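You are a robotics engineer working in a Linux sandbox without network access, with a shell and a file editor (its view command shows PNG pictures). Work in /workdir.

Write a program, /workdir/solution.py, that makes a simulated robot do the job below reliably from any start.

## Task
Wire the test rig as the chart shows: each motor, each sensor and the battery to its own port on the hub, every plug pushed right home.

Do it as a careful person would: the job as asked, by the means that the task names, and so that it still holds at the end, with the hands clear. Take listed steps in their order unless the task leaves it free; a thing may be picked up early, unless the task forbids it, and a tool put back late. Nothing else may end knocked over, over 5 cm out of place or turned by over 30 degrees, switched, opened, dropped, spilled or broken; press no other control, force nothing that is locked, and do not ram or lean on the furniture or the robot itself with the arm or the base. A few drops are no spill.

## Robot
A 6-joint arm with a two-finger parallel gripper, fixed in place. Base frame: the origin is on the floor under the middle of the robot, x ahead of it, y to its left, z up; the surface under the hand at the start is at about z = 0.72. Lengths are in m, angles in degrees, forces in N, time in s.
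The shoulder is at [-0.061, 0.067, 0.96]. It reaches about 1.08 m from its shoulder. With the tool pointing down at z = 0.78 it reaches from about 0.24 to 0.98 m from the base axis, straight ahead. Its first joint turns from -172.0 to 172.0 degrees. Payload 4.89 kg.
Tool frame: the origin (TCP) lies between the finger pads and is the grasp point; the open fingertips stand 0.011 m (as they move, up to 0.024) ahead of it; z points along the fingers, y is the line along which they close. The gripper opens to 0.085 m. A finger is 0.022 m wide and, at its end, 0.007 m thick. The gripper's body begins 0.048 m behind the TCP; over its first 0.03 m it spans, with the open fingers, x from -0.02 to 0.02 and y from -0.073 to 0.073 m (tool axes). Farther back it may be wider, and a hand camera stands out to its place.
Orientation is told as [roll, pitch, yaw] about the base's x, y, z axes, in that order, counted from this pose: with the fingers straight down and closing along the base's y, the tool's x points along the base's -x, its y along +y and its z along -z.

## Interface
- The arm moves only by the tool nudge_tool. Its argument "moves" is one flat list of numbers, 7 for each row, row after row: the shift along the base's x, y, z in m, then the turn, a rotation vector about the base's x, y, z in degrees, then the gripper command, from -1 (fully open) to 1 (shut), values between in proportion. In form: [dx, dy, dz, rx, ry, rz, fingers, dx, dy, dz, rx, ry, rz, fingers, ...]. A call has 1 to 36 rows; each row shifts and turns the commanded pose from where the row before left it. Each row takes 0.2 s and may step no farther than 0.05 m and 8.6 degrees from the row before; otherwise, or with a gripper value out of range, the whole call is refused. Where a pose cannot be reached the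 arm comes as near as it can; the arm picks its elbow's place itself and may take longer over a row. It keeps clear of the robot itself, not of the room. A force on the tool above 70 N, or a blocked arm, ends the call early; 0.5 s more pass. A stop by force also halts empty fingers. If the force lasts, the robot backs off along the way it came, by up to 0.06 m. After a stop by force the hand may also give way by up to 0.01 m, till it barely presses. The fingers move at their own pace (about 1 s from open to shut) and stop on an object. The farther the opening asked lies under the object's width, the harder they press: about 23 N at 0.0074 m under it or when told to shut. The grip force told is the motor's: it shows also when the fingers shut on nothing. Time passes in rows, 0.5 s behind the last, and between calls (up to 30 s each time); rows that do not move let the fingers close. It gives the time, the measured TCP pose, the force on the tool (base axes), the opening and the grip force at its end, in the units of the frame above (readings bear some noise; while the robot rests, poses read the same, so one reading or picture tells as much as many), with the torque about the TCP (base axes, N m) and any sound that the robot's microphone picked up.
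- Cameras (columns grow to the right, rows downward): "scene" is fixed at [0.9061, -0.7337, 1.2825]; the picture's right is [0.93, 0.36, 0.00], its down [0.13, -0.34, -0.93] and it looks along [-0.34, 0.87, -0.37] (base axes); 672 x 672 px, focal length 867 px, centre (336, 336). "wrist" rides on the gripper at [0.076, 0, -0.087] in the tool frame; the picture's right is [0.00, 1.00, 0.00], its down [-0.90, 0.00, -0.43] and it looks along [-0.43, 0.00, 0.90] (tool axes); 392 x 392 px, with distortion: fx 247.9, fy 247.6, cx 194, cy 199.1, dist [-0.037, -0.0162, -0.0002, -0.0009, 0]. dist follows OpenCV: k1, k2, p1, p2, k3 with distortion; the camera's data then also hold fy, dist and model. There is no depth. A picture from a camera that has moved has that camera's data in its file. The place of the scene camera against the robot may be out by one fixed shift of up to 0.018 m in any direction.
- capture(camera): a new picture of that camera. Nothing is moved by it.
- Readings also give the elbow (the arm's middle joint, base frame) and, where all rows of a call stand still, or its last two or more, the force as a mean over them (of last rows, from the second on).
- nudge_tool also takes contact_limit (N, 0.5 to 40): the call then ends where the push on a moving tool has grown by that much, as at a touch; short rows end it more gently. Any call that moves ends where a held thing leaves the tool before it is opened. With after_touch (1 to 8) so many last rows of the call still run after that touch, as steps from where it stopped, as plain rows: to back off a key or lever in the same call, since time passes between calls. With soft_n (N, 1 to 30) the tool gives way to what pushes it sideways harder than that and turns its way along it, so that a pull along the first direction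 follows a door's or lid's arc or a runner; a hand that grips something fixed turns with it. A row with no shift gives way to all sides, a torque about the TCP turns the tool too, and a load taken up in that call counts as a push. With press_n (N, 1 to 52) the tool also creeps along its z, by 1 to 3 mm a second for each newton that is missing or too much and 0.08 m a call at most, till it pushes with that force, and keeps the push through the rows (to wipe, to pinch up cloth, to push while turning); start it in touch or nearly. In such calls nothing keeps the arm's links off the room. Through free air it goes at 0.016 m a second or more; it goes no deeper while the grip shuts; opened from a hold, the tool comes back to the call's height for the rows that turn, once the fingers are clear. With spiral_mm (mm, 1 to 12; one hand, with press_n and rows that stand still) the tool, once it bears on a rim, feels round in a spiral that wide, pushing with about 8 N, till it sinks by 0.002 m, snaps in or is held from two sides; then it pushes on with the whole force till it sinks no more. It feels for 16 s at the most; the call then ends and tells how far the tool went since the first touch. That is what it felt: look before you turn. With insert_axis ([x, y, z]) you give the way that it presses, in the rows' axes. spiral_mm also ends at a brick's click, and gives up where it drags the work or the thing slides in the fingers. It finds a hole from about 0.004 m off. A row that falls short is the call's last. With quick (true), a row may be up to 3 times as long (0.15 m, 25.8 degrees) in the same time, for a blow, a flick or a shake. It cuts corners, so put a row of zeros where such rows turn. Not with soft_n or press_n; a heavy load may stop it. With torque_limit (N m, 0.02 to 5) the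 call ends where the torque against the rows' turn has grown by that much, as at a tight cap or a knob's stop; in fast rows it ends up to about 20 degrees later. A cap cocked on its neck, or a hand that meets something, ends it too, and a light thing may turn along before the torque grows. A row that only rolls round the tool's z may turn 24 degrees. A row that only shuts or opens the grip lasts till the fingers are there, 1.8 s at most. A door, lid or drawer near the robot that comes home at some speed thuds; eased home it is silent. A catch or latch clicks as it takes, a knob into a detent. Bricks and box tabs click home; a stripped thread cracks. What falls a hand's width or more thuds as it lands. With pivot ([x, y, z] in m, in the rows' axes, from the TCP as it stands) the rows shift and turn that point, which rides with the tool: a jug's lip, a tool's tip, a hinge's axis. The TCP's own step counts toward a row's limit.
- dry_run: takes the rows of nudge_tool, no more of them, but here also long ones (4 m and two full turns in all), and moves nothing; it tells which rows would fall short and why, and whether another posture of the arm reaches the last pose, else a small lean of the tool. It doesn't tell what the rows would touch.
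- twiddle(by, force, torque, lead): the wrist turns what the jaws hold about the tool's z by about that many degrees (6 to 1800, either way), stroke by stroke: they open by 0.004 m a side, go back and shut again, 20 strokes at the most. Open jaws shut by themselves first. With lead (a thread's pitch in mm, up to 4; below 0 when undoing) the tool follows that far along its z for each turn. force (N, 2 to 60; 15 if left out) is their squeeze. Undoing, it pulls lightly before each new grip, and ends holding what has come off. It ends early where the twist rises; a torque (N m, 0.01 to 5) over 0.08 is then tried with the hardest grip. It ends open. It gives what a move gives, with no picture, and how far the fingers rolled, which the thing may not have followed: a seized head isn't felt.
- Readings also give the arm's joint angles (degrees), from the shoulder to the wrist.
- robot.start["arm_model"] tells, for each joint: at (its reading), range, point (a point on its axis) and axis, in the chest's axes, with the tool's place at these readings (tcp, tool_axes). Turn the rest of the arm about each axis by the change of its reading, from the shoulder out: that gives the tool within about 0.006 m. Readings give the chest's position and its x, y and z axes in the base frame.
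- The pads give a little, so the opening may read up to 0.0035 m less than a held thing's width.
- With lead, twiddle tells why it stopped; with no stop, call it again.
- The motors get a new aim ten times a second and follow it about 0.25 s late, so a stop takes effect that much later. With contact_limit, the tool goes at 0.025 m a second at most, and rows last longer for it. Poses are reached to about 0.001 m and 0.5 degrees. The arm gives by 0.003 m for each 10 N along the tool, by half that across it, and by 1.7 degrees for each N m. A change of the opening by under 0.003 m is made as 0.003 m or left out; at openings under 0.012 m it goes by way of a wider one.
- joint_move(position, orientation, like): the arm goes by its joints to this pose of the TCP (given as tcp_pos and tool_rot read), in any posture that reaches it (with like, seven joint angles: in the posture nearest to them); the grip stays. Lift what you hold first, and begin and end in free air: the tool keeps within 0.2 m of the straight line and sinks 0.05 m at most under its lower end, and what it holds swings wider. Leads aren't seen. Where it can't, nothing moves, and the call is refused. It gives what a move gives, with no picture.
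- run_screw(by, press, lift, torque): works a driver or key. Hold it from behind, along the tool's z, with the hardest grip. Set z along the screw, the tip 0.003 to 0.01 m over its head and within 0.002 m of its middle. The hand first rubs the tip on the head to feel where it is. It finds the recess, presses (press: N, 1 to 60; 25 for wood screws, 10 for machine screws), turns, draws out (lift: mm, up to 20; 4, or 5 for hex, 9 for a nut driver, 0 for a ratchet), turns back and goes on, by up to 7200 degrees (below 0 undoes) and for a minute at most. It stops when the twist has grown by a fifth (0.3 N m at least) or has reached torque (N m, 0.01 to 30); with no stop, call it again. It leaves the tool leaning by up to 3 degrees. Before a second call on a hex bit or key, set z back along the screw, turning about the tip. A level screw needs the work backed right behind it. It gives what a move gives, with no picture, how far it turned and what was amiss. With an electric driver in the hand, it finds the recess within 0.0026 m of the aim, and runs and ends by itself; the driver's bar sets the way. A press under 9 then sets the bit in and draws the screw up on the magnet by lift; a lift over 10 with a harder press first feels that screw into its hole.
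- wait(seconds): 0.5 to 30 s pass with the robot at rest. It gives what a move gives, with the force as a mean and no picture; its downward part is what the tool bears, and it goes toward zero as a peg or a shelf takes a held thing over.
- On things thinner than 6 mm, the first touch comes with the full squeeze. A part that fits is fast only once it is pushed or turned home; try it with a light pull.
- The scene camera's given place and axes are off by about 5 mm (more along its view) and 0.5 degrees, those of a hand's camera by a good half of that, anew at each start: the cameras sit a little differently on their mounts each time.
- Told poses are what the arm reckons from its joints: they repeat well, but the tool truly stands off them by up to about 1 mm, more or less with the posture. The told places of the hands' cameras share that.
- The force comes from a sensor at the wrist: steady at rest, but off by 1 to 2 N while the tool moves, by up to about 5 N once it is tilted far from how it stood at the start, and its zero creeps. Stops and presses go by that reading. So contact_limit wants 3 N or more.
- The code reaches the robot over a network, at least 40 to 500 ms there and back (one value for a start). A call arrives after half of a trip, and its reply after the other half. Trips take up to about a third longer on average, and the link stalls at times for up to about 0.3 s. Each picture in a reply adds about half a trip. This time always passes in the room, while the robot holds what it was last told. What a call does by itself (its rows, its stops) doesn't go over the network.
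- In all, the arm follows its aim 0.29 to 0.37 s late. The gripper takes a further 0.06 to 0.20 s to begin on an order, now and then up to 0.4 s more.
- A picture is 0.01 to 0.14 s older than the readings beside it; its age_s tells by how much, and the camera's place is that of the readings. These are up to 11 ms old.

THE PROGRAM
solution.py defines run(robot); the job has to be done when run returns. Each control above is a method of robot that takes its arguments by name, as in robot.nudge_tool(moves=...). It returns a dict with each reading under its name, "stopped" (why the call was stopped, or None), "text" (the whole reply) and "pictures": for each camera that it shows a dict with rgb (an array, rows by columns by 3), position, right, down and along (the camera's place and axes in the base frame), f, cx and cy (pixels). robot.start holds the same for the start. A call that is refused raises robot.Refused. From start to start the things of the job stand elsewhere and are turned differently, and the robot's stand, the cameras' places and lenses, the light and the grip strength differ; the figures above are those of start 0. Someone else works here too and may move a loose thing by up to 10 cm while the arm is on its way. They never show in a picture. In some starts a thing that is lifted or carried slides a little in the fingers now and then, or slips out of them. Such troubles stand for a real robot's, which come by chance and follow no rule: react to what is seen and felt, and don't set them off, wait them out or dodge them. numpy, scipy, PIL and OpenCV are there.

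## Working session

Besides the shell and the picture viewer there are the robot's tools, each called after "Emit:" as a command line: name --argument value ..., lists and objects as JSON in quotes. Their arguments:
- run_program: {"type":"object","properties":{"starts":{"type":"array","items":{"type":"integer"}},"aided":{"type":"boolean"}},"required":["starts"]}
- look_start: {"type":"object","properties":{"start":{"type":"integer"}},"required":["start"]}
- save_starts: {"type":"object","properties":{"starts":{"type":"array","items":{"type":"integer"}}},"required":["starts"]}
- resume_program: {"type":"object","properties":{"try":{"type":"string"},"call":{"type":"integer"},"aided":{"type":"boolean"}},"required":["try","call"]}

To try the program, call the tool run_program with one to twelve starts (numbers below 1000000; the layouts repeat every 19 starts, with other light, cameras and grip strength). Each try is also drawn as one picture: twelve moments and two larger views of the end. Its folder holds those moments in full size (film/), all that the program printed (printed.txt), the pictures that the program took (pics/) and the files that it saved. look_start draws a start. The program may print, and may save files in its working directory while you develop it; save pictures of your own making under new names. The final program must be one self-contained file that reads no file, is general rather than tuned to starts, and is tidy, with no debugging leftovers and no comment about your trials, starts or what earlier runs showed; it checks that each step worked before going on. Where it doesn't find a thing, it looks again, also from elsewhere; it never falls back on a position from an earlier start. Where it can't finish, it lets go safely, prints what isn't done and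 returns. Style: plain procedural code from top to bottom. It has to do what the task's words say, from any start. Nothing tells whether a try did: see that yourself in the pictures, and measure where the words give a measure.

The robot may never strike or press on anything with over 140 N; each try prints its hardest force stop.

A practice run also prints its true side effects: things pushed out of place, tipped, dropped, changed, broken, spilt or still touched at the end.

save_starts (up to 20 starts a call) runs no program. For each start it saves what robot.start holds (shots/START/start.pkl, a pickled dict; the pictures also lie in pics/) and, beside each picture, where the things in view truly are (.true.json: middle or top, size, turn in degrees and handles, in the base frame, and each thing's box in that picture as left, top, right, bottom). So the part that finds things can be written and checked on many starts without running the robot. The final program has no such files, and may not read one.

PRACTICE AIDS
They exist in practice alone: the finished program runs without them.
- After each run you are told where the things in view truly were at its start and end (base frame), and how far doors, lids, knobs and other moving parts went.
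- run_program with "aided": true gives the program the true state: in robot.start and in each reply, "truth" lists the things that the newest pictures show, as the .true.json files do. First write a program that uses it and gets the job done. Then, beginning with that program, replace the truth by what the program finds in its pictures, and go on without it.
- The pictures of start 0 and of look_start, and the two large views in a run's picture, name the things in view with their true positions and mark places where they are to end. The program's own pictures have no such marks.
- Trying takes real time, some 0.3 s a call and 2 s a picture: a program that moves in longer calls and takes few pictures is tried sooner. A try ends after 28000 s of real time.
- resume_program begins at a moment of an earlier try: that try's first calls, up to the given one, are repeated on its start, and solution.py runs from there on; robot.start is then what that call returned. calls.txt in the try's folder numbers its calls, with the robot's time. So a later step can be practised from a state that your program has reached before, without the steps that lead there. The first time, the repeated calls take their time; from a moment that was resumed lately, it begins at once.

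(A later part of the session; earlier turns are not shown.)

View /workdir/v/b.png

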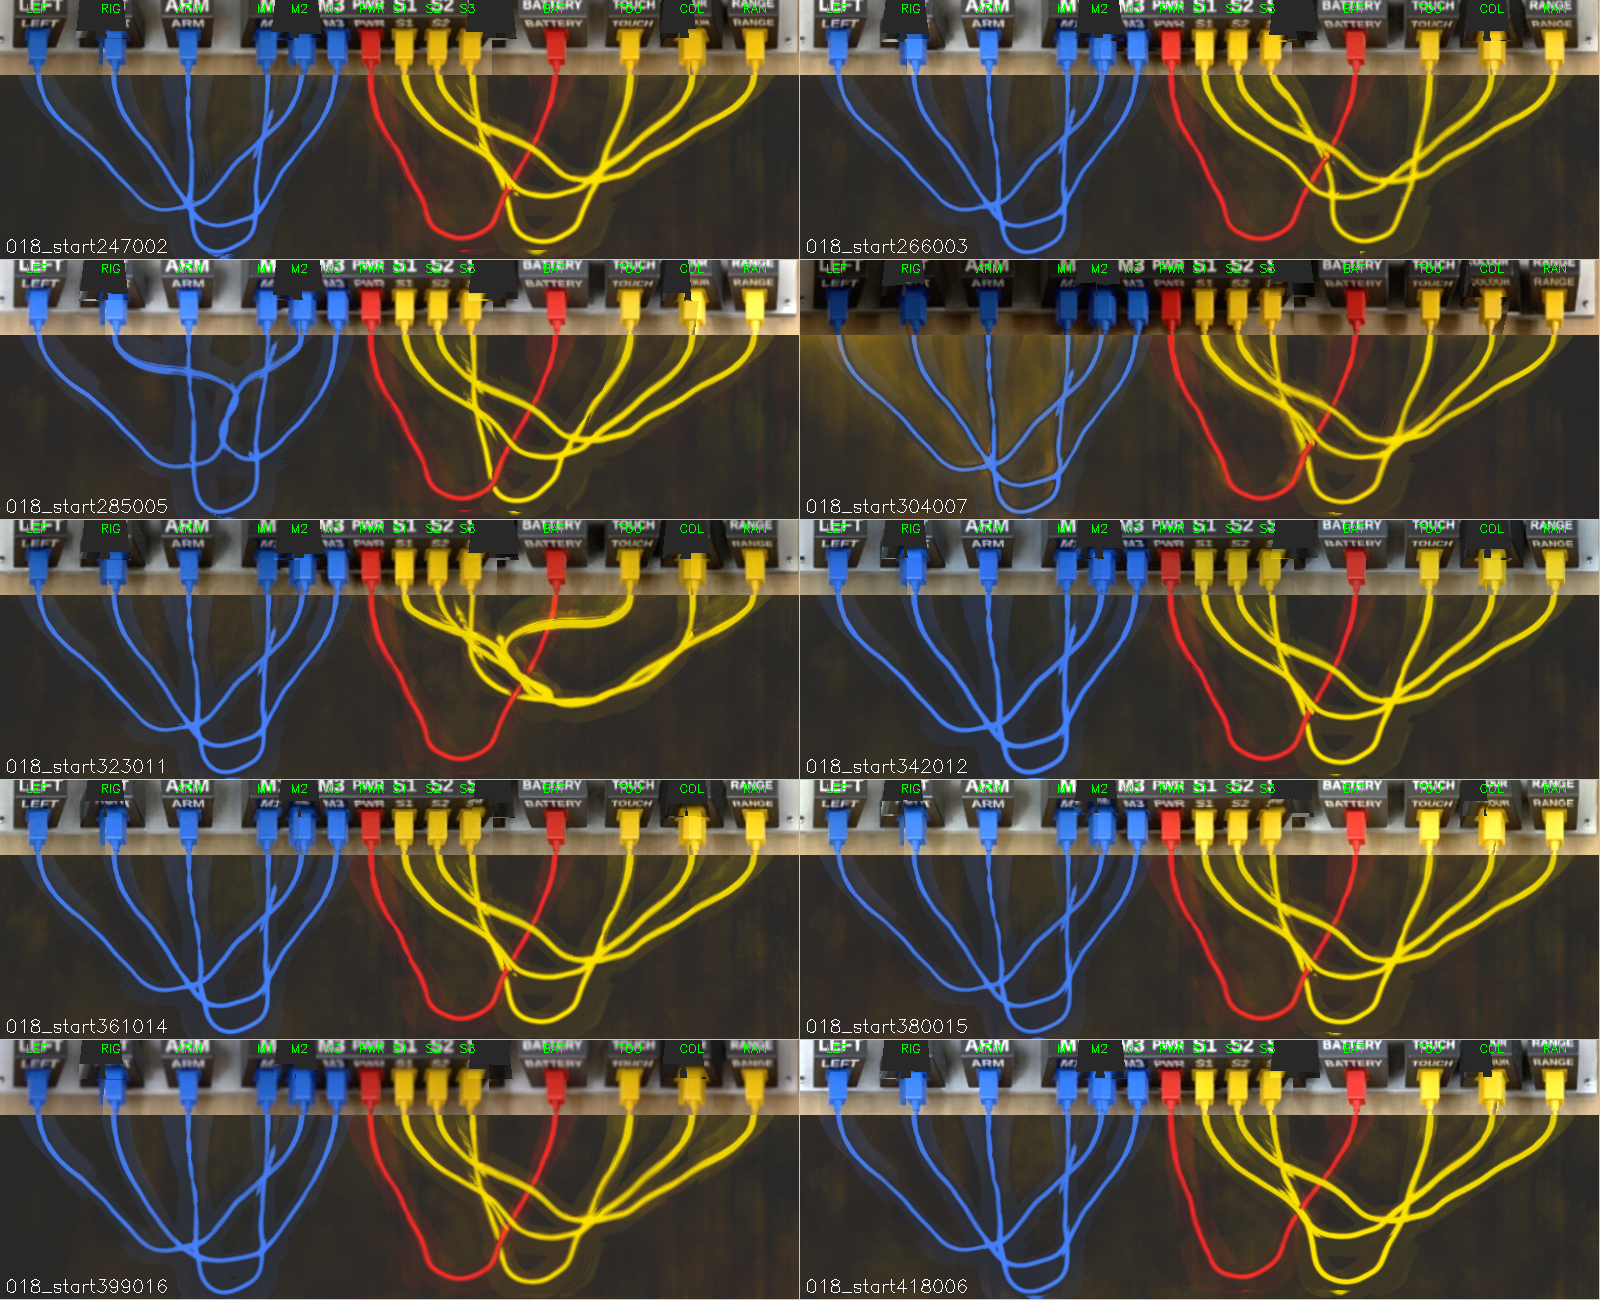

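View /workdir/v/a.png

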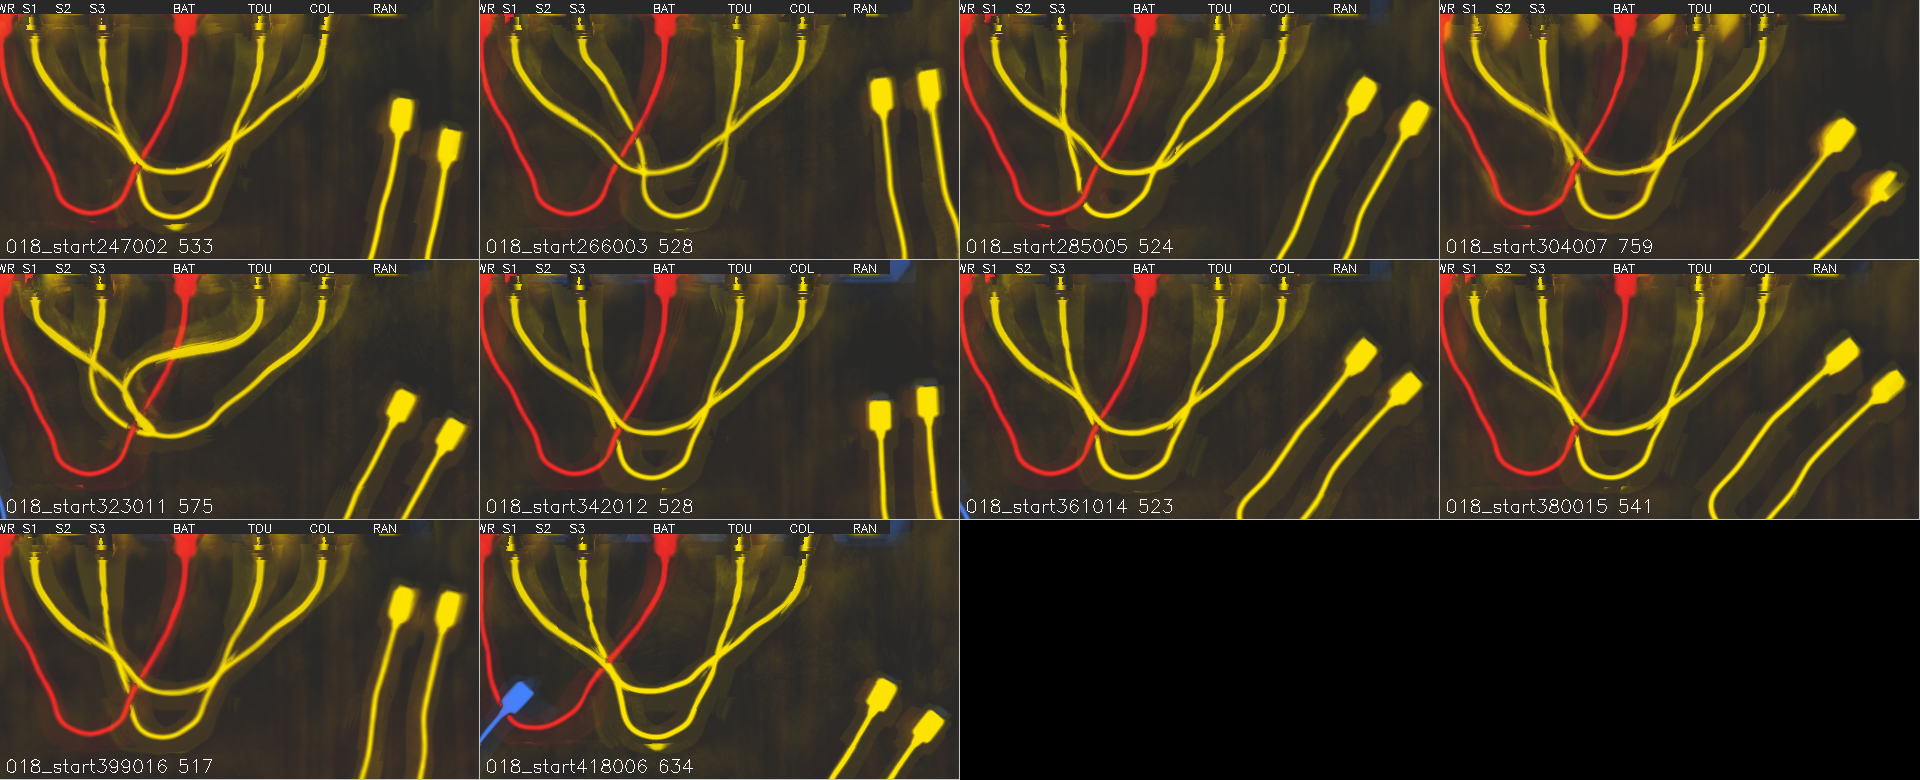

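```bash
cd /workdir && md5sum solution.py final_v1.py && python3 -m py_compile solution.py && echo compiled && wc -l solution.py && grep -nE "open\(|pickle|truth|imwrite|imread|\.save\(|np\.load" solution.py; echo "grep rc $?"
```

```text
0d8938e6f3283594af8e8e73f4038777  solution.py
0d8938e6f3283594af8e8e73f4038777  final_v1.py
compiled
1588 solution.py
grep rc 1
```

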